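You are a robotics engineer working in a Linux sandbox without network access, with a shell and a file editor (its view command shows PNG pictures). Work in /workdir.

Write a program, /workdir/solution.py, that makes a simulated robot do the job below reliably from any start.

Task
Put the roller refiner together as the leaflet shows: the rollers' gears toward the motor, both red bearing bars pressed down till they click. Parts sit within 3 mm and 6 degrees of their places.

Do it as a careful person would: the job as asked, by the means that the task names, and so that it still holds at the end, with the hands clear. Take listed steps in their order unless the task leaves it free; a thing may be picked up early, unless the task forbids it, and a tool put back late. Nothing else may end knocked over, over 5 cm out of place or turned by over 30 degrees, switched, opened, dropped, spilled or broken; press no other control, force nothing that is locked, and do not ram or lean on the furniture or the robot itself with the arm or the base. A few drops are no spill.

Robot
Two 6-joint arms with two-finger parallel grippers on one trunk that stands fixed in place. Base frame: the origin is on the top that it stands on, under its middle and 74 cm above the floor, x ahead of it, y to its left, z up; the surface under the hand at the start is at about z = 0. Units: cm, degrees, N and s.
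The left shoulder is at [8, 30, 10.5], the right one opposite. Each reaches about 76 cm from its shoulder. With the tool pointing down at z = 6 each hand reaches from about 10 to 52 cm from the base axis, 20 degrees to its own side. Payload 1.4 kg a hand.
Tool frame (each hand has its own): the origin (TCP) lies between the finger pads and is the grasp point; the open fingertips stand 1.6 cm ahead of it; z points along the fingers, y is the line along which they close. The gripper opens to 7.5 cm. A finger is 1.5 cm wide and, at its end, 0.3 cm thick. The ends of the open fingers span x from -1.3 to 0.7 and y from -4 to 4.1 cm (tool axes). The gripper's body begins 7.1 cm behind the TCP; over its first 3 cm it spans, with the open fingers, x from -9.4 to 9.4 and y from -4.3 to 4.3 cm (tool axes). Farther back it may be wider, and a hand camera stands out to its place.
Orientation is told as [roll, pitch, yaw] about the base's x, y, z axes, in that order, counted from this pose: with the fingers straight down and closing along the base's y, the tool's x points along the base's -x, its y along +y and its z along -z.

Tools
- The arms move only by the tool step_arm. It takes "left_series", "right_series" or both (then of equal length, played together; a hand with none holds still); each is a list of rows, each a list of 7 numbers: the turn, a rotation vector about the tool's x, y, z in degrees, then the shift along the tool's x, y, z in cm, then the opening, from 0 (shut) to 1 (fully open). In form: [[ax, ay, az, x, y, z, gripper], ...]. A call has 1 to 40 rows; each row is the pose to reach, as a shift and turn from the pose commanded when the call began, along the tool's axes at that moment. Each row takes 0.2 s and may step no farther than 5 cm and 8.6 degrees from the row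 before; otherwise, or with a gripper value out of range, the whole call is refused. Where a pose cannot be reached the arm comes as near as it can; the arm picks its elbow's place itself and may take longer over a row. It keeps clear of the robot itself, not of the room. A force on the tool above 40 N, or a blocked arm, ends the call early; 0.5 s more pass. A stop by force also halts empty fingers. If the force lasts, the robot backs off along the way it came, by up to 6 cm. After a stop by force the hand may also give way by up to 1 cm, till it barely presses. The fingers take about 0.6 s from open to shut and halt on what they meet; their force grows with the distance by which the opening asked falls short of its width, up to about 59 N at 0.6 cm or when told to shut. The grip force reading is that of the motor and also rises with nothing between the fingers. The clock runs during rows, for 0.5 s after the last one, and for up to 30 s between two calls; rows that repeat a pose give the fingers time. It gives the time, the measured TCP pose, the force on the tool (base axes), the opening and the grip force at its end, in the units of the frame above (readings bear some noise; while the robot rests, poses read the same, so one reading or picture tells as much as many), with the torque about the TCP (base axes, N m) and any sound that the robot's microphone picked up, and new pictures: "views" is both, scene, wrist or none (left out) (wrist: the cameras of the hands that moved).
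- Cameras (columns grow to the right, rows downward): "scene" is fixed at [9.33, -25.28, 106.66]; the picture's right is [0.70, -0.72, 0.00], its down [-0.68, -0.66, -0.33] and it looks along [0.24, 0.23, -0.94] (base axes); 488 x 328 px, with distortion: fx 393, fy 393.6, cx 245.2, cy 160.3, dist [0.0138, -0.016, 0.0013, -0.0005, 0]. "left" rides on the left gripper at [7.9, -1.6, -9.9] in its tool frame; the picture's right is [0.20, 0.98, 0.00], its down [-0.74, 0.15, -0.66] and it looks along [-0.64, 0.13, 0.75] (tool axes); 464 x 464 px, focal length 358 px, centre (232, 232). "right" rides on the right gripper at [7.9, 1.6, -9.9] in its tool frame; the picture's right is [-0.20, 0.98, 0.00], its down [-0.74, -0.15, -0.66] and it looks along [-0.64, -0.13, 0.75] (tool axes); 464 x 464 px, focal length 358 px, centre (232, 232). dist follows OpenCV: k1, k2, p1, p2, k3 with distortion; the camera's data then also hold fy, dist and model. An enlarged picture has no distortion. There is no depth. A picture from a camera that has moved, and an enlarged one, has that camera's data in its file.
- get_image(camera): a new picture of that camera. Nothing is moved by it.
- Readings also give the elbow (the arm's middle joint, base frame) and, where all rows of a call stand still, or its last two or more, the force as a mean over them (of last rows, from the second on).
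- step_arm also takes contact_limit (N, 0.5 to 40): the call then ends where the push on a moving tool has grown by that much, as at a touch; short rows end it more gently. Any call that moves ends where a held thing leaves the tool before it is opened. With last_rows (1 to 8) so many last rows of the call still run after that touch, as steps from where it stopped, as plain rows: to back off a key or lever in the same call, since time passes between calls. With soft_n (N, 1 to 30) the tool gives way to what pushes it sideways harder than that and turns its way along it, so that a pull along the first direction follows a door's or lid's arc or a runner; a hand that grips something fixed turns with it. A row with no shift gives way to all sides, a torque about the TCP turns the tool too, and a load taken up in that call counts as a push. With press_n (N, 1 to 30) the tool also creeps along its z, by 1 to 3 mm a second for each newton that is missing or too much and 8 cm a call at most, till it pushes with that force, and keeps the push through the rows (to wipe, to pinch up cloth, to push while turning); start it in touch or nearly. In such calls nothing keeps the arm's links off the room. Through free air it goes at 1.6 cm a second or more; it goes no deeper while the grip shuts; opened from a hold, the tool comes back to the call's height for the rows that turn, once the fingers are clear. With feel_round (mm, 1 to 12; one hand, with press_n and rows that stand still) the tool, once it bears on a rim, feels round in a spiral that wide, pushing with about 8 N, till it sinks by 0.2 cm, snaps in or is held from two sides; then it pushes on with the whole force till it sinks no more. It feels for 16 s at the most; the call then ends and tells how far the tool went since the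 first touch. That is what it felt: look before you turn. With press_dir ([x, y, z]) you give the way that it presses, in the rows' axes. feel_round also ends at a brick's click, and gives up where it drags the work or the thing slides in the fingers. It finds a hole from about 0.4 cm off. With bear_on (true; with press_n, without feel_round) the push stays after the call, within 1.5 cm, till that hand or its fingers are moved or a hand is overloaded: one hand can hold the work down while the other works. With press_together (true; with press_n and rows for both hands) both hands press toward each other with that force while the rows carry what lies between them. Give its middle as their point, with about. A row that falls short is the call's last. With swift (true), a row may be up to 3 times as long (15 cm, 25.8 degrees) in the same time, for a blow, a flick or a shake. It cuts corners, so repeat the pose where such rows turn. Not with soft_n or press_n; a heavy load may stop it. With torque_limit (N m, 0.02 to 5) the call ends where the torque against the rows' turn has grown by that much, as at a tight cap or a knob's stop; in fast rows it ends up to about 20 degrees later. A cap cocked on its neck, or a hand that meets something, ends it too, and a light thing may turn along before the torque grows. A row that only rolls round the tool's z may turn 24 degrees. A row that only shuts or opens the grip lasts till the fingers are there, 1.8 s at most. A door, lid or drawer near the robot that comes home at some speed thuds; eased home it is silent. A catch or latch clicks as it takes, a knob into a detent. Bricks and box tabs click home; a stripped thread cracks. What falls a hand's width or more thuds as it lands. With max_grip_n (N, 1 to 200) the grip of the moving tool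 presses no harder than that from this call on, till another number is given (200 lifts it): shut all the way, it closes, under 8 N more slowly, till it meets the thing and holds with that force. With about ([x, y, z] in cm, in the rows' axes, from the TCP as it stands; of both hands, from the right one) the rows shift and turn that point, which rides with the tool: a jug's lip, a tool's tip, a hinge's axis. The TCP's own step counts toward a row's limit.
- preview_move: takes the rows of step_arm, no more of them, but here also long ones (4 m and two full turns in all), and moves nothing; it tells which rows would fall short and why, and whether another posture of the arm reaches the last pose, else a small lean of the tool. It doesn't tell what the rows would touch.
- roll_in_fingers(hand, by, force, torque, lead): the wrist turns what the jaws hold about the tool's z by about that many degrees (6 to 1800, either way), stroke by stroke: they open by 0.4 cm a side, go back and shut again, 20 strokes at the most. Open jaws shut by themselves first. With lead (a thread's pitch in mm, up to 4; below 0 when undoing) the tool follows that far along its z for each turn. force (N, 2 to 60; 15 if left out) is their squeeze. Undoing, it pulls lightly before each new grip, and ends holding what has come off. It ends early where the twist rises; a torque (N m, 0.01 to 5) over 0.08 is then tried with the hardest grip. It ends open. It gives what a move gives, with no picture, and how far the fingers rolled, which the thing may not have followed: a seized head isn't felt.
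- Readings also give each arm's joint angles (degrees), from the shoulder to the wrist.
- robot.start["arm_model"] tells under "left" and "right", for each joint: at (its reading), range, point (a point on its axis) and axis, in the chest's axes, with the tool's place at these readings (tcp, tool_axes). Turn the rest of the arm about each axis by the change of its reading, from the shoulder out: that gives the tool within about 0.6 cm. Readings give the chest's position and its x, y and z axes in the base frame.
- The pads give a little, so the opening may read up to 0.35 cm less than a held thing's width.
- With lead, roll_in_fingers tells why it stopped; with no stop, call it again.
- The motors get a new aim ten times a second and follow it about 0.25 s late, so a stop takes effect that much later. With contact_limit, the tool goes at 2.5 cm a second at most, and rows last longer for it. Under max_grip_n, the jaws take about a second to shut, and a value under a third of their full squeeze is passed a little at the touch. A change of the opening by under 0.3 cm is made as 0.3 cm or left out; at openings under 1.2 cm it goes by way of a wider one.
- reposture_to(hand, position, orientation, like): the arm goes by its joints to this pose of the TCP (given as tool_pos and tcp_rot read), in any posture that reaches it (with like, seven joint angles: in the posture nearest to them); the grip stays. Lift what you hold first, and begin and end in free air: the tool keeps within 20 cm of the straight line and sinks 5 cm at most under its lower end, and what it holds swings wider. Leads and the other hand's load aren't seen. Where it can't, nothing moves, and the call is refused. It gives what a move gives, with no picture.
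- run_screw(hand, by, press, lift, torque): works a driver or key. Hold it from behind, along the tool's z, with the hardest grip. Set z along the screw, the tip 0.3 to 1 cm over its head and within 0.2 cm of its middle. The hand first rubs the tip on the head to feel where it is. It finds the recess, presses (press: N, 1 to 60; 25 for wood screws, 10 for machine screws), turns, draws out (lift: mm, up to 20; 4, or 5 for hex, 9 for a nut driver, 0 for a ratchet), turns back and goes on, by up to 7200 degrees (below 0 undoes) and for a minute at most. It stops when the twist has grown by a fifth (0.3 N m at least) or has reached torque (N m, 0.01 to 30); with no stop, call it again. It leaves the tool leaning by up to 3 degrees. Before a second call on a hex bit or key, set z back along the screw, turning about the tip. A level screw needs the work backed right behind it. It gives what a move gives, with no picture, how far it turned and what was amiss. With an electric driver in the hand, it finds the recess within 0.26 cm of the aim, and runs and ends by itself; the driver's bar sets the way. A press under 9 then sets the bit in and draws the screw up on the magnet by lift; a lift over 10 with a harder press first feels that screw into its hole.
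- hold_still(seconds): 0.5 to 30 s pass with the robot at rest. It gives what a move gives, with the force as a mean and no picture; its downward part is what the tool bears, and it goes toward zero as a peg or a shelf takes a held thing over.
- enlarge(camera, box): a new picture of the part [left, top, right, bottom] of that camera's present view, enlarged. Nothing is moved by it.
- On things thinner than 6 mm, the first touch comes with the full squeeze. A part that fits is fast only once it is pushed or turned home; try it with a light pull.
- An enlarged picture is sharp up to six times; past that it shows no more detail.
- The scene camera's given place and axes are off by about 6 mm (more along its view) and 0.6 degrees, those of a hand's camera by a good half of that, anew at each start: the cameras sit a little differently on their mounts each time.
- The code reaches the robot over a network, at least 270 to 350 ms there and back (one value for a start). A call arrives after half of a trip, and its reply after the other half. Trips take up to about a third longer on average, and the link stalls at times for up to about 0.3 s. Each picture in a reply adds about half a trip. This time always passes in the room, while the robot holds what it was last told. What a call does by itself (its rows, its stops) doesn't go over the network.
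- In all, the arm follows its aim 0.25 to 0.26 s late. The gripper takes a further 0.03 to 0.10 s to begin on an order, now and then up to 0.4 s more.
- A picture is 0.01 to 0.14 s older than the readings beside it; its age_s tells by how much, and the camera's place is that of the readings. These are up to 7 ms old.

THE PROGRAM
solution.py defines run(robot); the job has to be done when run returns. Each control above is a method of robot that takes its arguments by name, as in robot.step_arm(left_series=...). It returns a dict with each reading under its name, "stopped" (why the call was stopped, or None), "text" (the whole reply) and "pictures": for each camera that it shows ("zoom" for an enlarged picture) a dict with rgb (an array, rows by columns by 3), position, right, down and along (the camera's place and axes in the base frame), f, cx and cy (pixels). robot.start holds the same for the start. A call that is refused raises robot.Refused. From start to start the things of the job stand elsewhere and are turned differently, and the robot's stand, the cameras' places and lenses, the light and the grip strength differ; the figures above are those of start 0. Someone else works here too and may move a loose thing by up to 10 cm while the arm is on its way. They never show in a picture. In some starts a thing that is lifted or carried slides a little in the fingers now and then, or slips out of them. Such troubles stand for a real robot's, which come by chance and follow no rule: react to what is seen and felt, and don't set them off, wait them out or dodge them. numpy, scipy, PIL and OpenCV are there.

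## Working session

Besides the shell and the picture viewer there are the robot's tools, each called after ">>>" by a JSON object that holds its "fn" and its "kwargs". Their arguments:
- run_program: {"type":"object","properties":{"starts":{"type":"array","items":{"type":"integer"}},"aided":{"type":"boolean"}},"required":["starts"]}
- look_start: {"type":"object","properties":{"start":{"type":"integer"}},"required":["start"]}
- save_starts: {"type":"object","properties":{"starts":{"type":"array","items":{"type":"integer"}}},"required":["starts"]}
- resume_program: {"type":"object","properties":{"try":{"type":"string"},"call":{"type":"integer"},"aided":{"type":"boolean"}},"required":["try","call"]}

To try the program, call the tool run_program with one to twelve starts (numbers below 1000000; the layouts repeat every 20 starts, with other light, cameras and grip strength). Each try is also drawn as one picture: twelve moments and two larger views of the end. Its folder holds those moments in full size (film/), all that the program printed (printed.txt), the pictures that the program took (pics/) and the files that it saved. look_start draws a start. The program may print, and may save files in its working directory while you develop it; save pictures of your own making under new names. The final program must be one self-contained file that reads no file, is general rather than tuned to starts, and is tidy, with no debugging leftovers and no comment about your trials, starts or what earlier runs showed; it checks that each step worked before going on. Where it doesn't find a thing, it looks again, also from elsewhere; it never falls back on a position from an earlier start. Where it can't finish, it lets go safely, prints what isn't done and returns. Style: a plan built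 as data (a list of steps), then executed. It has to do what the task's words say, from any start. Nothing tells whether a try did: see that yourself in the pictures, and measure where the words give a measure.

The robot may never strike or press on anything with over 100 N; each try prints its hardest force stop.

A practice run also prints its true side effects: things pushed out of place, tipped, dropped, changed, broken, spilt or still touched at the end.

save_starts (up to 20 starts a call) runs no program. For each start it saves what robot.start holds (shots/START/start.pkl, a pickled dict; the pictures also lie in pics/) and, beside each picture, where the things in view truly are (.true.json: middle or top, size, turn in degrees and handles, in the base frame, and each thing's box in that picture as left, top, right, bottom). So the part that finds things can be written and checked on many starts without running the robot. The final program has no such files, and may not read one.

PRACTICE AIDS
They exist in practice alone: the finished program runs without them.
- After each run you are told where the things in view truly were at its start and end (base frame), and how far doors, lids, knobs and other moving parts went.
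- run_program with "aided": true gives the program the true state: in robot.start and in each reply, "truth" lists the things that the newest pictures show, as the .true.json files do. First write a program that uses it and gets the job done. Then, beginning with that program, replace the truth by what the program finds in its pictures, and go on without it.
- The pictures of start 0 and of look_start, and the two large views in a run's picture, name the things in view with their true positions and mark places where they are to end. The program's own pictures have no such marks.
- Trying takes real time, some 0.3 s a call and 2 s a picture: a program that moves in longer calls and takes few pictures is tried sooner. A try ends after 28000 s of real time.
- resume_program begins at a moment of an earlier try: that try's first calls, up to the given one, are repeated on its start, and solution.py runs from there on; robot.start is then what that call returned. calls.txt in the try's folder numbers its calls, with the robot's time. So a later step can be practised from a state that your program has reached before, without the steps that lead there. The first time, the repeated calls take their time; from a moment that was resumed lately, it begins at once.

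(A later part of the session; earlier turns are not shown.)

>>> {"fn": "run_program", "kwargs": {"starts": [140,141,146,147,149,150,155,156,158,159], "aided": true}}

```text
start 140: the program ran to its end; ended at 1277 s after 559 calls; force stops 0; side effects: none; picture: runs/025_start140/film.png
truly, at the start (base frame, cm): drip pan middle [30.3, 23.0, 1.7], turned -90.0 degrees; refiner roller middle [42.6, 16.0, 4.0], turned -90.0 degrees; refiner roller middle [42.6, 23.0, 4.0], turned -90.0 degrees; refiner roller middle [42.6, 30.0, 4.0], turned -90.0 degrees; feed hopper middle [45.2, -21.7, 3.0], turned -66.0 degrees; take-off chute middle [49.5, -39.2, 1.7], turned 82.0 degrees; bearing bar middle [36.3, -25.3, 1.5], turned -99.0 degrees; bearing bar middle [15.2, -9.2, 0.6], turned -123.0 degrees; roller refiner middle [38.1, -2.1, 6.2], turned -90.0 degrees; roller kit board middle [37.5, -2.5, 2.2], turned -90.0 degrees; refiner leaflet middle [65.5, 1.2, 13.3], turned -93.0 degrees
truly, at the end (base frame, cm): drip pan middle [35.0, -1.5, 3.1], turned -90.0 degrees; refiner roller middle [35.2, -1.6, 6.5], turned -90.0 degrees; refiner roller middle [35.2, 2.6, 6.5], turned -90.0 degrees; refiner roller middle [35.2, -5.6, 6.5], turned -90.0 degrees; feed hopper middle [35.0, 0.6, 10.8], turned -90.0 degrees; take-off chute middle [35.0, -11.0, 6.2], turned -90.0 degrees; bearing bar middle [30.6, -1.5, 8.6], turned 90.0 degrees; bearing bar middle [39.4, -1.5, 8.6], turned 90.0 degrees
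Step: look over the table
Step: set the pan between the walls
Step: lay a roller into the slots on the chute's side
Step: lay a roller into the middle slots
Step: lay a roller into the last slots
Step: set a bar on the motor's wall
  setback: the fingers didn't close on the bar as they should
  setback: the bar isn't where it was
Step: press that bar till it clicks
Step: set a bar on the front wall
Step: press that bar till it clicks
Step: set the hopper on the tall pins
Step: set the chute on the low pins
Step: take the hands away
The refiner is put together.
calls 560 pics 169 real 1696 cpu 150

start 141: the program ran to its end; ended at 1307 s after 557 calls; force stops 0; side effects: none; picture: runs/025_start141/film.png
truly, at the start (base frame, cm): drip pan middle [21.1, 12.7, 1.4], turned -92.0 degrees; refiner roller middle [42.6, 6.0, 4.0], turned -90.0 degrees; refiner roller middle [42.6, 13.0, 4.0], turned -90.0 degrees; refiner roller middle [42.6, 20.0, 4.0], turned -90.0 degrees; feed hopper middle [54.4, -29.5, 2.2], turned 0.0 degrees; take-off chute middle [45.3, -50.6, 1.6], turned -37.0 degrees; bearing bar middle [32.5, -36.5, 2.4], turned -90.0 degrees; bearing bar middle [21.5, -43.1, 1.2], turned -126.0 degrees; roller refiner middle [38.1, -12.1, 6.2], turned -90.0 degrees; roller kit board middle [37.5, -12.5, 2.2], turned -90.0 degrees
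truly, at the end (base frame, cm): drip pan middle [35.2, -11.5, 3.1], turned -91.0 degrees; refiner roller middle [35.2, -15.6, 6.5], turned -90.0 degrees; refiner roller middle [35.2, -11.5, 6.5], turned -90.0 degrees; refiner roller middle [35.3, -7.4, 6.5], turned -90.0 degrees; feed hopper middle [35.0, -9.4, 10.8], turned 90.0 degrees; take-off chute middle [35.0, -20.9, 6.2], turned -90.0 degrees; bearing bar middle [39.4, -11.5, 8.6], turned 90.0 degrees; bearing bar middle [30.6, -11.5, 8.6], turned 90.0 degrees; roller refiner middle [38.1, -12.1, 6.2], turned -90.0 degrees; roller kit board middle [37.5, -12.5, 2.2], turned -90.0 degrees
Step: look over the table
Step: set the pan between the walls
Step: lay a roller into the slots on the chute's side
Step: lay a roller into the middle slots
Step: lay a roller into the last slots
Step: set a bar on the motor's wall
Step: press that bar till it clicks
Step: set a bar on the front wall
Step: press that bar till it clicks
Step: set the hopper on the tall pins
Step: set the chute on the low pins
Step: take the hands away
The refiner is put together.
calls 558 pics 155 real 1695 cpu 106

start 146: the program ran to its end; ended at 925 s after 360 calls; force stops 0; side effects: none; picture: runs/025_start146/film.png
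truly, at the start (base frame, cm): drip pan middle [20.5, 17.7, 1.7], turned 158.0 degrees; refiner roller middle [37.6, 16.0, 4.0], turned -90.0 degrees; refiner roller middle [37.6, 23.0, 4.0], turned -90.0 degrees; refiner roller middle [37.6, 30.0, 4.0], turned -90.0 degrees; feed hopper middle [45.8, -21.8, 3.0], turned -29.0 degrees; take-off chute middle [37.3, -41.5, 1.5], turned 38.0 degrees; bearing bar middle [30.2, -32.2, 1.5], turned -90.0 degrees; bearing bar middle [18.3, -13.9, 1.5], turned 92.0 degrees; roller refiner middle [33.1, -2.1, 6.2], turned -90.0 degrees; roller kit board middle [32.5, -2.5, 2.2], turned -90.0 degrees; refiner leaflet middle [64.4, -5.9, 13.3], turned -89.0 degrees
truly, at the end (base frame, cm): drip pan middle [14.5, 8.9, 1.4], turned 49.0 degrees; refiner roller middle [37.6, 16.0, 4.0], turned -90.0 degrees; refiner roller middle [37.6, 23.0, 4.0], turned -90.0 degrees; refiner roller middle [37.6, 30.0, 4.0], turned -90.0 degrees; feed hopper middle [45.8, -21.8, 3.0], turned -29.0 degrees; take-off chute middle [37.3, -41.5, 1.5], turned 38.0 degrees; bearing bar middle [30.2, -32.2, 1.5], turned -90.0 degrees; bearing bar middle [18.3, -13.9, 1.5], turned 92.0 degrees
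Step: look over the table
Step: set the pan between the walls
  setback: the left arm finds no free way
  setback: the pan doesn't go in
  setback: the pan isn't seen well over the refiner
  setback: the pan isn't seen well over the refiner
  setback: the pan needs a new grip
  setback: the pan isn't where it was
  setback: the pan has slid in the fingers
  setback: the pan isn't where it was
  setback: the fingers didn't close on the pan as they should
  setback: the pan needs a new grip
Not done: set the pan between the walls; lay a roller into the slots on the chute's side; lay a roller into the middle slots; lay a roller into the last slots; set a bar on the motor's wall; press that bar till it clicks; set a bar on the front wall; press that bar till it clicks; set the hopper on the tall pins; set the chute on the low pins; take the hands away
calls 361 pics 101 real 1454 cpu 181

start 147: the program ran to its end; ended at 1117 s after 511 calls; force stops 0; side effects: none; picture: runs/025_start147/film.png
truly, at the start (base frame, cm): drip pan middle [19.5, 17.5, 1.4], turned -30.0 degrees; refiner roller middle [42.6, 16.0, 4.0], turned -90.0 degrees; refiner roller middle [42.6, 23.0, 4.0], turned -90.0 degrees; refiner roller middle [42.6, 30.0, 4.0], turned -90.0 degrees; feed hopper middle [39.8, -20.9, 3.0], turned -14.0 degrees; take-off chute middle [49.3, -40.9, 1.6], turned -25.0 degrees; bearing bar middle [32.5, -26.5, 2.4], turned -90.0 degrees; bearing bar middle [29.4, -37.1, 1.5], turned -17.0 degrees; roller refiner middle [38.1, -2.1, 6.2], turned -90.0 degrees; roller kit board middle [37.5, -2.5, 2.2], turned -90.0 degrees; refiner leaflet middle [65.3, -0.9, 13.3], turned -89.0 degrees
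truly, at the end (base frame, cm): drip pan middle [35.2, -1.5, 3.1], turned 90.0 degrees; refiner roller middle [35.3, -5.6, 6.5], turned -90.0 degrees; refiner roller middle [35.2, 2.6, 6.5], turned -90.0 degrees; refiner roller middle [35.1, -1.6, 6.5], turned -90.0 degrees; feed hopper middle [35.0, 0.5, 10.8], turned -90.0 degrees; take-off chute middle [35.0, -10.9, 6.2], turned -90.0 degrees; bearing bar middle [39.4, -1.5, 8.6], turned -90.0 degrees; bearing bar middle [30.6, -1.5, 8.6], turned 91.0 degrees
Step: look over the table
Step: set the pan between the walls
  setback: the pan has slid in the fingers
Step: lay a roller into the slots on the chute's side
Step: lay a roller into the middle slots
Step: lay a roller into the last slots
Step: set a bar on the motor's wall
Step: press that bar till it clicks
Step: set a bar on the front wall
Step: press that bar till it clicks
Step: set the hopper on the tall pins
Step: set the chute on the low pins
Step: take the hands away
The refiner is put together.
calls 512 pics 156 real 1485 cpu 100

start 149: the program ran to its end; ended at 1078 s after 484 calls; force stops 0; side effects: none; picture: runs/025_start149/film.png
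truly, at the start (base frame, cm): drip pan middle [27.5, 19.7, 1.7], turned -99.0 degrees; refiner roller middle [42.6, 16.0, 4.0], turned -90.0 degrees; refiner roller middle [42.6, 23.0, 4.0], turned -90.0 degrees; refiner roller middle [42.6, 30.0, 4.0], turned -90.0 degrees; feed hopper middle [40.6, -19.4, 3.0], turned 57.0 degrees; take-off chute middle [50.5, -39.0, 1.7], turned 93.0 degrees; bearing bar middle [32.5, -26.5, 2.4], turned -90.0 degrees; bearing bar middle [20.9, -10.5, 1.2], turned -153.0 degrees; roller refiner middle [38.1, -2.1, 6.2], turned -90.0 degrees; roller kit board middle [37.5, -2.5, 2.2], turned -90.0 degrees; refiner leaflet middle [65.6, -7.7, 13.3], turned -85.0 degrees
truly, at the end (base frame, cm): drip pan middle [35.0, -1.5, 3.1], turned -90.0 degrees; refiner roller middle [35.2, -1.6, 6.5], turned -90.0 degrees; refiner roller middle [35.3, 2.5, 6.5], turned -90.0 degrees; refiner roller middle [35.2, -5.6, 6.5], turned -90.0 degrees; feed hopper middle [35.0, 0.6, 10.8], turned 90.0 degrees; take-off chute middle [35.0, -10.9, 6.2], turned -90.0 degrees; bearing bar middle [39.4, -1.5, 8.6], turned -90.0 degrees; bearing bar middle [30.6, -1.5, 8.6], turned 90.0 degrees
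Step: look over the table
Step: set the pan between the walls
Step: lay a roller into the slots on the chute's side
Step: lay a roller into the middle slots
Step: lay a roller into the last slots
Step: set a bar on the motor's wall
Step: press that bar till it clicks
Step: set a bar on the front wall
Step: press that bar till it clicks
Step: set the hopper on the tall pins
Step: set the chute on the low pins
Step: take the hands away
The refiner is put together.
calls 485 pics 148 real 1415 cpu 102

start 150: the program ran to its end; ended at 1265 s after 575 calls; force stops 0; side effects: none; picture: runs/025_start150/film.png
truly, at the start (base frame, cm): drip pan middle [19.2, 14.6, 1.3], turned -103.0 degrees; refiner roller middle [42.6, 16.0, 4.0], turned -90.0 degrees; refiner roller middle [42.6, 23.0, 4.0], turned -90.0 degrees; refiner roller middle [42.6, 30.0, 4.0], turned -90.0 degrees; feed hopper middle [38.9, -17.8, 3.0], turned 96.0 degrees; take-off chute middle [42.3, -39.4, 1.7], turned -117.0 degrees; bearing bar middle [41.2, -28.3, 1.5], turned 2.0 degrees; bearing bar middle [17.4, -17.0, 0.6], turned -41.0 degrees; roller refiner middle [38.1, -2.1, 6.2], turned -90.0 degrees; roller kit board middle [37.5, -2.5, 2.2], turned -90.0 degrees; refiner leaflet middle [65.3, -5.2, 13.3], turned -92.0 degrees
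truly, at the end (base frame, cm): drip pan middle [34.9, -1.4, 3.1], turned -90.0 degrees; refiner roller middle [35.1, -5.6, 6.5], turned -90.0 degrees; refiner roller middle [35.1, -1.5, 6.5], turned -90.0 degrees; refiner roller middle [35.0, 2.6, 6.5], turned -90.0 degrees; feed hopper middle [35.0, 0.6, 10.8], turned 90.0 degrees; take-off chute middle [35.0, -10.9, 6.2], turned -90.0 degrees; bearing bar middle [30.6, -1.5, 8.6], turned 90.0 degrees; bearing bar middle [39.4, -1.5, 8.6], turned 90.0 degrees
Step: look over the table
Step: set the pan between the walls
Step: lay a roller into the slots on the chute's side
Step: lay a roller into the middle slots
Step: lay a roller into the last slots
Step: set a bar on the motor's wall
Step: press that bar till it clicks
Step: set a bar on the front wall
Step: press that bar till it clicks
Step: set the hopper on the tall pins
Step: set the chute on the low pins
Step: take the hands away
The refiner is put together.
calls 576 pics 179 real 1794 cpu 131

start 155: the program ran to its end; ended at 1437 s after 521 calls; force stops 0; side effects: none; picture: runs/025_start155/film.png
truly, at the start (base frame, cm): drip pan middle [20.3, 23.0, 1.7], turned -90.0 degrees; refiner roller middle [32.6, 16.0, 4.0], turned -90.0 degrees; refiner roller middle [32.6, 23.0, 4.0], turned -90.0 degrees; refiner roller middle [32.6, 30.0, 4.0], turned -90.0 degrees; feed hopper middle [28.4, -19.2, 3.0], turned -104.0 degrees; take-off chute middle [33.5, -33.8, 3.6], turned -90.0 degrees; bearing bar middle [24.4, -35.7, 1.5], turned 62.0 degrees; bearing bar middle [4.4, -13.8, 0.6], turned -32.0 degrees; refiner leaflet middle [56.5, -7.3, 13.3], turned -97.0 degrees; roller refiner middle [28.1, -2.1, 6.2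], turned -90.0 degrees; roller kit board middle [27.5, -2.5, 2.2], turned -90.0 degrees
truly, at the end (base frame, cm): drip pan middle [25.0, -1.4, 3.1], turned -90.0 degrees; refiner roller middle [25.2, -5.6, 6.5], turned -90.0 degrees; refiner roller middle [25.3, 2.6, 6.5], turned -90.0 degrees; refiner roller middle [25.3, -1.6, 6.5], turned -90.0 degrees; feed hopper middle [28.4, -19.2, 3.0], turned -104.0 degrees; take-off chute middle [33.5, -33.8, 3.6], turned -90.0 degrees; bearing bar middle [29.4, -1.5, 8.6], turned 90.0 degrees
Step: look over the table
Step: set the pan between the walls
  setback: the pan has slid in the fingers
  setback: the pan has slid in the fingers
  setback: the pan doesn't go in
  setback: there is no free spot for the pan
  setback: the pan needs a new grip
  setback: the pan isn't where it was
Step: lay a roller into the slots on the chute's side
Step: lay a roller into the middle slots
Step: lay a roller into the last slots
Step: set a bar on the motor's wall
Step: press that bar till it clicks
Step: set a bar on the front wall
  setback: the right arm finds no free way
  setback: the right arm finds no free way
  setback: the right arm finds no free way
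  setback: the right arm finds no free way
  setback: the right arm finds no free way
  setback: the right arm finds no free way
  setback: the right arm finds no free way
  setback: the right arm finds no free way
  setback: the right arm finds no free way
  setback: the right arm finds no free way
Not done: set a bar on the front wall; press that bar till it clicks; set the hopper on the tall pins; set the chute on the low pins; take the hands away
calls 522 pics 138 real 2032 cpu 469

start 156: the program ran to its end; ended at 1226 s after 534 calls; force stops 0; side effects: none; picture: runs/025_start156/film.png
truly, at the start (base frame, cm): drip pan middle [16.6, 7.3, 0.8], turned -66.0 degrees; refiner roller middle [42.6, 6.0, 4.0], turned -90.0 degrees; refiner roller middle [42.6, 13.0, 4.0], turned -90.0 degrees; refiner roller middle [42.6, 20.0, 4.0], turned -90.0 degrees; feed hopper middle [48.6, -31.9, 3.0], turned 144.0 degrees; take-off chute middle [45.8, -49.9, 1.7], turned 103.0 degrees; bearing bar middle [32.5, -36.5, 2.4], turned -90.0 degrees; bearing bar middle [18.8, -21.5, 1.1], turned -172.0 degrees; roller refiner middle [38.1, -12.1, 6.2], turned -90.0 degrees; roller kit board middle [37.5, -12.5, 2.2], turned -90.0 degrees; refiner leaflet middle [65.1, -0.5, 13.3], turned -85.0 degrees
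truly, at the end (base frame, cm): drip pan middle [35.1, -11.5, 3.1], turned -90.0 degrees; refiner roller middle [35.1, -15.6, 6.5], turned -90.0 degrees; refiner roller middle [35.2, -11.4, 6.5], turned -90.0 degrees; refiner roller middle [35.2, -7.4, 6.5], turned -90.0 degrees; feed hopper middle [35.0, -9.5, 10.8], turned 90.0 degrees; take-off chute middle [35.0, -20.9, 6.2], turned -90.0 degrees; bearing bar middle [39.4, -11.5, 8.6], turned 90.0 degrees; bearing bar middle [30.6, -11.5, 8.6], turned 90.0 degrees; roller refiner middle [38.1, -12.1, 6.2], turned -90.0 degrees; roller kit board middle [37.5, -12.5, 2.2], turned -90.0 degrees
Step: look over the table
Step: set the pan between the walls
Step: lay a roller into the slots on the chute's side
Step: lay a roller into the middle slots
Step: lay a roller into the last slots
Step: set a bar on the motor's wall
Step: press that bar till it clicks
Step: set a bar on the front wall
Step: press that bar till it clicks
Step: set the hopper on the tall pins
Step: set the chute on the low pins
Step: take the hands away
The refiner is put together.
calls 535 pics 162 real 1720 cpu 123

start 158: the program ran to its end; ended at 1024 s after 476 calls; force stops 0; side effects: none; picture: runs/025_start158/film.png
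truly, at the start (base frame, cm): drip pan middle [22.3, 27.7, 1.7], turned -113.0 degrees; refiner roller middle [37.6, 21.0, 4.0], turned -90.0 degrees; refiner roller middle [37.6, 28.0, 4.0], turned -90.0 degrees; refiner roller middle [37.6, 35.0, 4.0], turned -90.0 degrees; feed hopper middle [40.5, -17.4, 3.0], turned 82.0 degrees; take-off chute middle [40.6, -32.4, 1.8], turned -110.0 degrees; bearing bar middle [27.5, -21.5, 2.4], turned -90.0 degrees; bearing bar middle [7.9, -12.7, 0.6], turned 123.0 degrees; roller refiner middle [33.1, 2.9, 6.2], turned -90.0 degrees; roller kit board middle [32.5, 2.5, 2.2], turned -90.0 degrees; refiner leaflet middle [59.2, -0.5, 13.3], turned -87.0 degrees
truly, at the end (base frame, cm): drip pan middle [30.1, 3.4, 3.1], turned -89.0 degrees; refiner roller middle [30.1, -0.5, 6.5], turned -90.0 degrees; refiner roller middle [30.1, 3.4, 6.5], turned -90.0 degrees; refiner roller middle [30.2, 7.6, 6.5], turned -90.0 degrees; feed hopper middle [30.1, 5.6, 10.8], turned 90.0 degrees; take-off chute middle [30.0, -5.9, 6.2], turned -90.0 degrees; bearing bar middle [34.4, 3.5, 8.6], turned -90.0 degrees; bearing bar middle [25.6, 3.5, 8.6], turned 90.0 degrees
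Step: look over the table
Step: set the pan between the walls
Step: lay a roller into the slots on the chute's side
Step: lay a roller into the middle slots
Step: lay a roller into the last slots
Step: set a bar on the motor's wall
Step: press that bar till it clicks
Step: set a bar on the front wall
Step: press that bar till it clicks
Step: set the hopper on the tall pins
Step: set the chute on the low pins
Step: take the hands away
The refiner is put together.
calls 477 pics 152 real 1466 cpu 100

start 159: the program ran to its end; ended at 1210 s after 541 calls; force stops 0; side effects: none; picture: runs/025_start159/film.png
truly, at the start (base frame, cm): drip pan middle [20.5, 9.6, 1.5], turned -35.0 degrees; refiner roller middle [42.6, 6.0, 4.0], turned -90.0 degrees; refiner roller middle [42.6, 13.0, 4.0], turned -90.0 degrees; refiner roller middle [42.6, 20.0, 4.0], turned -90.0 degrees; feed hopper middle [39.2, -32.5, 3.0], turned -164.0 degrees; take-off chute middle [51.2, -47.1, 1.7], turned -33.0 degrees; bearing bar middle [32.5, -36.5, 2.4], turned -90.0 degrees; bearing bar middle [18.8, -19.8, 0.6], turned -83.0 degrees; roller refiner middle [38.1, -12.1, 6.2], turned -90.0 degrees; roller kit board middle [37.5, -12.5, 2.2], turned -90.0 degrees; refiner leaflet middle [67.6, -16.8, 13.3], turned -84.0 degrees
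truly, at the end (base frame, cm): drip pan middle [35.2, -11.5, 3.1], turned 90.0 degrees; refiner roller middle [35.2, -15.6, 6.5], turned -90.0 degrees; refiner roller middle [35.1, -11.5, 6.5], turned -90.0 degrees; refiner roller middle [35.3, -7.4, 6.5], turned -90.0 degrees; feed hopper middle [35.0, -9.5, 10.8], turned -90.0 degrees; take-off chute middle [35.0, -20.9, 6.2], turned -90.0 degrees; bearing bar middle [39.4, -11.5, 8.6], turned 90.0 degrees; bearing bar middle [30.6, -11.5, 8.6], turned 90.0 degrees; roller refiner middle [38.1, -12.1, 6.2], turned -90.0 degrees; roller kit board middle [37.5, -12.5, 2.2], turned -90.0 degrees
Step: look over the table
Step: set the pan between the walls
  setback: the pan lies a little differently
Step: lay a roller into the slots on the chute's side
Step: lay a roller into the middle slots
Step: lay a roller into the last slots
Step: set a bar on the motor's wall
Step: press that bar till it clicks
Step: set a bar on the front wall
Step: press that bar till it clicks
Step: set the hopper on the tall pins
  setback: the hopper isn't where it was
Step: set the chute on the low pins
  setback: the chute has slipped
Step: take the hands away
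The refiner is put together.
calls 542 pics 163 real 1710 cpu 116
```

```bash
cd /workdir; sort -k2 -n tmp/mem.log | tail -1; sort -k4 -n tmp/mem.log | tail -1; cat tr; awk '/set the pan/{f=1} f' runs/025_start146/trace.txt | cut -c1-200 | head -120
```

```text
08:12:47 2812 1172 310.16
08:17:07 1989 1995 338.543
#!/bin/bash
# tr RUN [from-pattern] : trace after the survey
f=$(ls -d /workdir/runs/$1*|head -1); awk -v p="${2:-Step: set the pan}" '$0~p{on=1} on' $f/trace.txt | sed -e 's/  */ /g' -e 's/\[ /[/g' -e 's/ \]/]/g' -e 's/sight_//' -e 's/score/s/' -e 's/worth/w/' | cut -c1-${3:-170}
[78] ## Step: set the pan between the walls
[78] plan_pick 6.0 left g1 open 1.3 part [20.55 17.58  0.74] 0.6s
[79] travel left to [29.69 16.98  9.76] qerr [ 0.21 -0.11  0.2   0.1   0.37 -0.35] 0.0s
[80]    fit#48 sight_part PAN score 0.26/0.11 worth 6.9 moved [-0.   -0.1   0.04] [-1.2 -1.5  0.8]
[82]   l settle2 4.57 to [28.86 15.56  5.47] err [-0.02 -0.02  0.01] 0.19deg F [ 0.  1. -1.] sag [ 0.07 -0.1   0.13 -0.12  0.03  0.16]
[83]    fit#49 sight_part PAN score 0.25/0.16 worth 9.2 moved [ 0.01 -0.06 -0.06] [-0.   1.  -0.8]
[85]   l settle2 0.27 to [28.91 15.39  5.26] err [ 0.07  0.01 -0.01] 0.20deg F [2. 0. 1.] sag [ 0.02 -0.08  0.08  0.06  0.09  0.14]
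[86]   l approach1 2.60 to [28.53 14.53  2.84] err [0.1  0.09 0.13] 0.50deg F [ 1. -0.  3.]
[87] set_jaws left 0.00 -> 0.23 0.0s
[88]    fit#50 refit PAN score 0.24/0.15 worth 5.7 moved [ 0.17  0.09 -0.08] [-0.9 -0.3 -0.3]
[88]       at [-9.81 18.79  0.74] yaw -22.6 up [-0.5 -1.6] true [-9.6 19.2  0.9] yaw 248 tilt 0 inhand [ 0.24 -8.33  1.61]
[89]   l approach1 6.97 to [28.43 14.66  9.99] err [-0.13  0.16  0.02] 0.19deg F [ 0. -0. -3.]
[90]    fit#51 refit PAN score 0.32/0.18 worth 9.1 moved [-0.34 -1.7  -2.03] [ 6.7 -1.  -0.9]
[90]       at [-10.29  17.23   5.69] yaw -23.2 up [-2.2  5. ] true [-9.7 19.1  7.8] yaw 248 tilt 0 inhand [-0.64 -7.96  4.11]
[90] ##   setback: the left arm finds no free way
[95] travel left to [ 30.31 -15.37  16.31] qerr [ 0.11 -0.66  0.52  0.48  0.1   0.2 ] 46.5s
[96]    fit#52 refit PAN score 0.29/0.17 worth 8.1 moved [-0.23 -0.01  0.08] [ 0.8 -0.2  0.6]
[96]       at [  3.3 -21.7  17.3] yaw 88.6 up [-25.9 -20.2] true [  0.5 -21.7  17.6] yaw -1 tilt 38 inhand [-0.53 -8.    3.89]
[97] travel right to [ 28.34 -28.04  26.79] qerr [-0.21 -0.4  -0.02 -0.4  -0.4  -0.47] 0.0s
[98]    fit#53 sight_part PAN score 0.26/0.14 worth 7.2 moved [-0.34 -0.86  0.06] [-1.2 -5.6  0.8]
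[100]   r settle2 3.43 to [ 29.76 -29.98  24.47] err [-0.06 -0.06 -0.09] 0.22deg F [-1.  1. -1.] sag [ 0.27  0.2  -0.19  0.06  0.35  0.18]
[101]    fit#54 sight_part PAN score 0.29/0.25 worth 8.7 moved [ 0.15 -0.56 -0.35] [ 0.4  4.7 -1.7]
[104]   r settle3 0.72 to [ 30.27 -30.49  24.34] err [-0.01  0.05  0.11] 0.26deg F [-1. -2. -2.] sag [ 0.14 -0.15  0.07 -0.06  0.15 -0.01]
[105]   r approach1 2.70 to [ 32.04 -31.44  22.69] err [-0.11  0.52 -0.03] 1.48deg F [-3.  3.  4.]
[106] set_jaws right 0.00 -> 0.25 0.0s
[107]    fit#55 refit PAN score 0.27/0.15 worth 6.8 moved [ 0.83 -0.22  0.2 ] [ 2.  -1.4  2.5]
[107]       at [  3.51 -22.23  17.01] yaw 91.7 up [-23.2 -21.9] true [  1.4 -21.8  17. ] yaw 2 tilt 36 inhand [-0.46  8.17  2.18]
[109] set_jaws left 2.50 -> 2.54 0.0s
[110]   l approach1 6.87 to [ 25.77 -13.11  19.93] err [-0.   -0.09 -0.2 ] 0.38deg F [ 0. -4.  0.]
[111] travel left to [25.82 43.55 26.85] qerr [-0.39  0.1  -0.19 -0.51 -0.42 -0.14] 0.0s
[112]    fit#56 refit PAN score 0.29/0.15 worth 8.3 moved [ 0.41 -0.95 -1.35] [-2.6 -0.1 -2. ]
[112]       at [  4.02 -23.86  15.29] yaw 88.7 up [-26.7 -20.8] true [  1.8 -22.5  16.3] yaw -1 tilt 38 inhand [0.34 7.95 3.66]
[112] hand_over left cost 6.4 48.0s
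[113] travel right to [29.4  -9.49 16.78] qerr [-0.02 -0.91  0.98 -0.61  0.45 -0.23] 0.1s
[115]   r settle2 0.25 to [29.4  -9.49 16.78] err [-0.12  0.    0.  ] 0.20deg F [-1. -2. -3.] sag [-0.07  0.01 -0.09 -0.07  0.   -0.07]
[116] travel left to [35.63 12.05 20.98] qerr [-0.04 -0.18 -0.15  0.07 -0.63 -0.81] 0.0s
[116] watch 1 camera [ 8.05 25.98 21.01] own [-11.66  -6.64  22.3 ] 1.0s
[117]    fit#57 sight_refiner REFINER score 0.51/0.39 worth 10.4 moved [ 0.42 -0.03 -0.46] [-0.5 -0.2  0.4]
[118]    fit#58 sight_refiner REFINER score 0.38/0.26 worth 13.9 moved [-0.01 -0.32  0.04] [-0.1 -0.1 -0.1]
[118]    fit#59 gauge PAN score 0.17/0.03 worth 3.9 moved [-0.61  0.14  0.88] [3.4 0.8 1.5]
[118]       at [-0.74  0.13 13.26] yaw 91.6 up [3.3 0.6] true [-1.7  0.4 14.5] yaw 0 tilt 4
[118]    fit#60 gauge PAN score 0.17/0.04 worth 4.2 moved [-0.01  0.    0.01] [-0.1  0.  -0.1]
[118]       at [-0.75  0.13 13.28] yaw 91.5 up [3.2 0.7] true [-1.7  0.4 14.5] yaw 0 tilt 4
[123]   r settle5 0.66 to [29.79 -9.45 16.35] err [0.05 0.01 0.07] 0.26deg F [ 1.  0. -1.] sag [ 0.07 -0.01  0.01  0.12 -0.04  0.07]
[124]    fit#61 sight_refiner REFINER score 0.46/0.42 worth 7.0 moved [ 0.44 -0.16 -0.32] [ 0.2 -0.3  0.1]
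[125]    fit#62 sight_refiner REFINER score 0.35/0.25 worth 12.5 moved [ 0.02 -0.31  0.04] [-0.2 -0.1 -0.1]
[125]    fit#63 gauge PAN score 0.17/0.07 worth 4.2 moved [-0.1   0.19 -0.07] [0.5 0.1 1.3]
[125]       at [-0.04  0.21 12.42] yaw 91.3 up [ 0.6 -0.1] true [-1.   0.4 13.6] yaw -2 tilt 5
[127]   r settle2 0.22 to [29.7  -9.61 16.49] err [ 0.02 -0.02 -0.03] 0.25deg F [-1. -1. -1.] sag [ 0.12 -0.2   0.16 -0.05 -0.05 -0.01]
[128]   r approach1 0.97 to [29.7  -9.61 15.49] err [-0.01 -0.01  0.13] 0.24deg F [1. 2. 0.]
[129]   r approach1 1.13 to [29.7  -9.61 14.49] err [-0.03  0.03  0.18] 0.19deg F [1. 2. 1.]
[130]   r approach1 1.18 to [29.7  -9.61 13.49] err [0.09 0.18 0.77] 1.57deg F [2. 2. 3.]
[131]   r approach1 2.24 to [29.7  -9.61 16.49] err [-0.13 -0.03 -0.12] 0.14deg F [ 1. -1. -1.]
[132]    fit#64 sight_refiner REFINER score 0.51/0.43 worth 7.8 moved [ 0.51 -0.14 -0.58] [-0.6 -0.3  0.3]
[133]    fit#65 sight_refiner REFINER score 0.36/0.26 worth 13.0 moved [ 0.02 -0.3   0.04] [-0.2 -0.1 -0.1]
[133]    fit#66 gauge PAN score 0.16/0.04 worth 3.6 moved [ 0.03 -0.14  0.2 ] [1.2 0.2 0.1]
[133]       at [-0.1  -0.16 12.49] yaw 90.0 up [1.3 0.3] true [-1.   0.2 13.6] yaw -3 tilt 5
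[138]   r settle5 0.18 to [29.7  -9.61 16.49] err [ 0.    0.02 -0.05] 0.18deg F [-1. -0. -3.] sag [-0.02 -0.09 -0.03  0.19 -0.03 -0.  ]
[139]   r approach1 0.95 to [29.7  -9.61 15.49] err [-0.02  0.01  0.15] 0.25deg F [2. 2. 2.]
[140]   r approach1 1.16 to [29.7  -9.61 14.49] err [-0.02  0.01  0.15] 0.25deg F [1. 2. 0.]
[141]   r approach1 1.15 to [29.7  -9.61 13.49] err [0.02 0.27 0.69] 1.37deg F [-0. -0.  1.]
[142]   r approach1 2.32 to [29.7  -9.61 16.49] err [-0.09  0.   -0.02] 0.50deg F [-3. -2. -3.]
[143]    fit#67 sight_refiner REFINER score 0.32/0.15 worth 5.6 moved [ 1.07 -0.18 -0.09] [0.5 0.  0.7]
[144]    fit#68 sight_refiner REFINER score 0.35/0.25 worth 12.7 moved [ 0.03 -0.31  0.02] [-0.1 -0.1 -0.1]
[144]    fit#69 gauge PAN score 0.18/0.09 worth 4.9 moved [-0.62  0.03 -0.31] [-2.4 -0.2 -2.3]
[144]       at [-0.73  0.05 12.1 ] yaw 87.7 up [-2.1  0.2] true [-1.1  0.3 13.7] yaw -3 tilt 5
[148]   r settle4 1.27 to [30.86 -9.77 16.47] err [-0.01  0.    0.02] 0.04deg F [-1. -1. -4.] sag [ 0.05 -0.11  0.05  0.04  0.    0.16]
[149]    fit#70 sight_refiner REFINER score 0.45/0.37 worth 8.7 moved [ 0.53 -0.15 -0.31] [ 0.2 -0.7  0.2]
[150]    fit#71 sight_refiner REFINER score 0.37/0.25 worth 13.8 moved [ 0.03 -0.3   0.02] [-0.1 -0.2 -0.1]
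[150]    fit#72 gauge PAN score 0.16/0.11 worth 3.3 moved [ 0.54 -0.02  0.25] [-1.4  1.4  0. ]
[150]       at [ 0.72 -0.02 12.66] yaw 90.1 up [-1.4  1.4] true [-0.1  0.2 14. ] yaw -1 tilt 4
[150]    fit#73 gauge PAN score 0.16/0.12 worth 3.6 moved [-0.  0.  0.] [-0.  0. -0.]
[150]       at [ 0.72 -0.02 12.66] yaw 90.1 up [-1.5  1.5] true [-0.1  0.2 14. ] yaw -1 tilt 4
[151]   r approach1 1.02 to [30.86 -9.77 15.47] err [-0.    0.07  0.12] 0.29deg F [2. 1. 1.]
[152]   r approach1 1.12 to [30.86 -9.77 14.47] err [ 0.04 -0.01  0.12] 0.43deg F [3. 4. 1.]
[153]   r approach1 1.13 to [30.86 -9.77 13.47] err [0.   0.06 0.07] 0.34deg F [ 2.  1. -0.]
[154]    fit#74 sight_refiner REFINER score 0.26/0.08 worth 5.9 moved [ 0.35 -0.11  0.23] [ 1.3 -2.5  1.2]
[155]    fit#75 sight_refiner REFINER score 0.33/0.18 worth 10.2 moved [ 0.03 -0.32  0.05] [-0.3 -0.   0.1]
[155]    fit#76 gauge PAN score 0.17/0.04 worth 4.1 moved [ 1.22 -0.1  -0.59] [-1.4  2.3 -1.4]
[155]       at [ 1.45 -0.02  8.91] yaw 88.5 up [-1.2  2.1] true [-0.1  0.2 11. ] yaw -1 tilt 4
[161]   r settle6 1.40 to [29.5  -9.78 13.82] err [-0.    0.15 -0.01] 0.37deg F [ 0. -2. -3.] sag [ 0.05  0.13  0.25  0.52  0.56 -0.06]
[162]    fit#77 sight_refiner REFINER score 0.35/0.25 worth 9.6 moved [ 0.07 -0.14 -0.56] [-0.3  4.  -0.6]
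[163]    fit#78 sight_refiner REFINER score 0.36/0.23 worth 12.2 moved [ 0.04 -0.24  0.07] [-0.1 -0.1  0.1]
[163]    fit#79 gauge PAN score 0.19/0.09 worth 5.2 moved [-0.24 -0.17  0.58] [ 1.6 -6.4  1.6]
[163]       at [-0.26 -0.01 10.02] yaw 91.9 up [ 1.8 -6.5] true [-1.7  0.3 11.7] yaw 1 tilt 6
[169]   r settle6 0.48 to [29.85 -9.51 13.52] err [-0.04  0.09  0.01] 0.18deg F [-0. -1. -0.] sag [-0.05  0.49  0.41  0.31  1.27 -0.07]
[170]    fit#80 sight_refiner REFINER score 0.26/0.16 worth 7.5 moved [ 0.14 -0.04 -0.17] [-0.6  0.7  0.5]
[171]    fit#81 sight_refiner REFINER score 0.35/0.23 worth 11.4 moved [ 0.05 -0.25  0.07] [-0.2 -0.1  0.1]
[171]    fit#82 gauge PAN score 0.15/0.09 worth 2.9 moved [ 0.01 -0.02  0.12] [ 0.3  1.  -0.5]
[171]       at [-0.02  0.08  9.55] yaw 89.5 up [0.5 1.1] true [-1.3  0.5 11.4] yaw -1 tilt 1
[171]    fit#83 gauge PAN score 0.16/0.10 worth 3.8 moved [ 0.05 -0.04  0.03] [-0.3  0.8 -1.3]
[171]       at [0.03 0.04 9.57] yaw 88.2 up [0.2 1.9] true [-1.3  0.5 11.4] yaw -1 tilt 1
[177]   r settle6 0.10 to [29.85 -9.51 13.52] err [0.09 0.01 0.07] 0.27deg F [-1.  0.  0.] sag [ 0.14  0.49  0.61  0.62  1.62 -0.09]
[178]   r approach1 1.12 to [29.85 -9.51 12.47] err [0.12 0.1  0.59] 0.83deg F [2. 1. 6.]
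[179]   r approach1 0.48 to [29.85 -9.51 13.52] err [ 0.   -0.05  0.04] 0.16deg F [-3. -2. -0.]
[180]    fit#84 sight_refiner REFINER score 0.26/0.11 worth 7.1 moved [ 0.15 -0.08 -0.21] [-0.5  0.9  0.3]
[181]    fit#85 sight_refiner REFINER score 0.35/0.23 worth 11.5 moved [ 0.07 -0.3   0.06] [-0.2 -0.1  0.1]
[181]    fit#86 gauge PAN score 0.15/0.07 worth 3.2 moved [ 0.04 -0.02  0.09] [-0.3  2.  -1. ]
[181]       at [ 0.04 -0.06  9.55] yaw 89.0 up [-0.1  2. ] true [-1.2  0.4 11.3] yaw -1 tilt 1
[181]    fit#87 gauge PAN score 0.16/0.08 worth 3.8 moved [-0.01 -0.01  0.03] [-0.2  0.6 -0.7]
[181]       at [ 0.03 -0.07  9.58] yaw 88.4 up [-0.3  2.5] true [-1.2  0.4 11.3] yaw -1 tilt 1
[182]   r approach1 1.09 to [29.85 -9.51 12.47] err [0.04 0.06 0.64] 0.33deg F [1. 0. 7.]
[183]   r approach1 0.42 to [29.85 -9.51 13.52] err [-0.02  0.02 -0.07] 0.18deg F [-3. -3. -2.]
[184]    fit#88 sight_refiner REFINER score 0.29/0.17 worth 8.5 moved [ 0.15 -0.05 -0.04] [-0.1  0.   0.3]
[185]    fit#89 sight_refiner REFINER score 0.34/0.23 worth 11.0 moved [ 0.08 -0.2   0.1 ] [-0.1 -0.1  0. ]
[185]    fit#90 gauge PAN score 0.16/0.07 worth 3.3 moved [ 0.15 -0.08  0.1 ] [-0.   3.6 -1.9]
[185]       at [ 0.14 -0.05  9.45] yaw 88.0 up [0.  3.7] true [-1.2  0.4 11.3] yaw -1 tilt 2
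[185]    fit#91 gauge PAN score 0.15/0.06 worth 2.9 moved [-0.02  0.01  0.01] [-0.   0.1  0.1]
[185]       at [ 0.12 -0.05  9.46] yaw 88.1 up [0.  3.8] true [-1.2  0.4 11.3] yaw -1 tilt 2
[188]   r settle3 0.23 to [30.05 -9.51 13.52] err [-0.04 -0.03 -0.01] 0.17deg F [-2. -0.  0.] sag [ 0.12  0.66  0.35  0.64  1.61 -0.13]
[189]   r approach1 1.04 to [30.05 -9.51 12.47] err [-0.01  0.07  0.64] 0.33deg F [2. 1. 7.]
[190]   r approach1 0.46 to [29.85 -9.51 13.52] err [ 0.07  0.02 -0.02] 0.48deg F [-1. -2. -3.]
[191]    fit#92 sight_refiner REFINER score 0.32/0.12 worth 10.2 moved [ 0.13 -0.02  0.01] [-0.   0.   0.2]
[192]    fit#93 sight_refiner REFINER score 0.33/0.21 worth 10.6 moved [ 0.08 -0.33  0.03] [-0.3 -0.2  0.2]
[192]    fit#94 gauge PAN score 0.16/0.08 worth 3.4 moved [ 0.36 -0.06 -0.18] [ 1.1  3.3 -0.3]
[192]       at [ 0.44 -0.02  9.25] yaw 89.8 up [1.4 2.9] true [-1.1  0.4 11.3] yaw -1 tilt 2
[192]    fit#95 gauge PAN score 0.15/0.07 worth 2.9 moved [ 0.   -0.   -0.03] [0.1 0.3 0.1]
[192]       at [ 0.44 -0.02  9.22] yaw 89.8 up [1.5 3.3] true [-1.1  0.4 11.3] yaw -1 tilt 2
[198]   r settle6 0.27 to [29.65 -9.51 13.52] err [ 0.1  -0.06  0.02] 0.24deg F [-1.  2.  2.] sag [ 0.21  0.49  0.66  1.19  0.69 -0.35]
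[199]   r approach1 1.07 to [29.65 -9.51 12.47] err [0.04 0.04 0.61] 1.15deg F [3. 1. 6.]
```

```bash
cd /workdir && cat dev/show.py && ./py dev/show.py 025_start146 49,50,51,52,56,59 1 3
```

```text
"""show.py RUN [ids or a:b] [scale] [cols]: overlays of recorded fits -> tmp/m0.png"""
from data import *
import devrun,glob
def loadrun(run):
    f=glob.glob(f'/workdir/runs/{run}')[0] if 'start' in run else glob.glob(f'/workdir/runs/{run}_*')[0]
    r=wrap.Replay(f);c=m.Cell(r);S=devrun.shapes(m);d=r.data['cell']
    c.refiner=d['refiner'];c.leaflet=(S[d['leaflet'][0]],d['leaflet'][1])
    for a,x in zip(c.arms,d['arms']):a.offset,a.base_error,a.mount=x
    return r,c,S
def mkview(r,c,index,name=None,camera=None,mount=None,opening=None,blinds=(),slip=1.5):
    name=r.log[index][1]['camera'];a=c.arms[name=='right']
    if opening is None:opening=next(x[2][name+'_opening'] for x in r.log[index::-1] if isinstance(x[2],dict) and name+'_opening' in x[2])
    a.opening=opening;v=m.View(a,r.log[index][2]['pictures'][name]);v.index=index;v.slip=slip;v.blinds=[(devrun.shapes(m)[n],P) for n,P in blinds]
    if camera is not None:v.place(camera)
    return v
def getrec(r,c,S,i):
    x=r.data['recs'][i];return [mkview(r,c,*v) for v in x['views']],S[x['shape']],x['guess'],x['pose'],[(S[n],P) for n,P in x['others']],x
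if __name__=='__main__':
    r,c,S=loadrun(sys.argv[1]);ids=[]
    for t in sys.argv[2].split(','):
        ids+=list(range(*map(int,t.split(':')))) if ':' in t else [int(t)]
    sc=float(sys.argv[3]) if len(sys.argv)>3 else 1.2;ims=[];by={}
    for i in ids:
        if i>=len(r.data['recs']):break
        V,sh,G,P,O,x=getrec(r,c,S,i)
        for v in V[:2]:by.setdefault(v.index,[]).append((v,sh,P,O,i,x))
    for k,L in by.items():
        v=L[0][0];im=cv2.resize(v.rgb,None,fx=sc,fy=sc,interpolation=cv2.INTER_CUBIC)
        for j,(v,sh,P,O,i,x) in enumerate(L):
            col=[(255,255,0),(0,255,255),(255,0,255)][j%3]
            for p in (v.outline(sh,P,O,1200).pixels+.5)*sc-.5:cv2.circle(im,tuple((p*16).round().astype(int)),8,col,-1,cv2.LINE_AA,4)
            cv2.putText(im,f"#{i} [{k}] {x['shape']} {x['score']:.2f}",(4,int(440*sc)-18*j),0,.5,col,1,cv2.LINE_AA)
        ims.append(Image.fromarray(im))
    sheet(ims,int(sys.argv[4]) if len(sys.argv)>4 else min(3,len(ims)))
```

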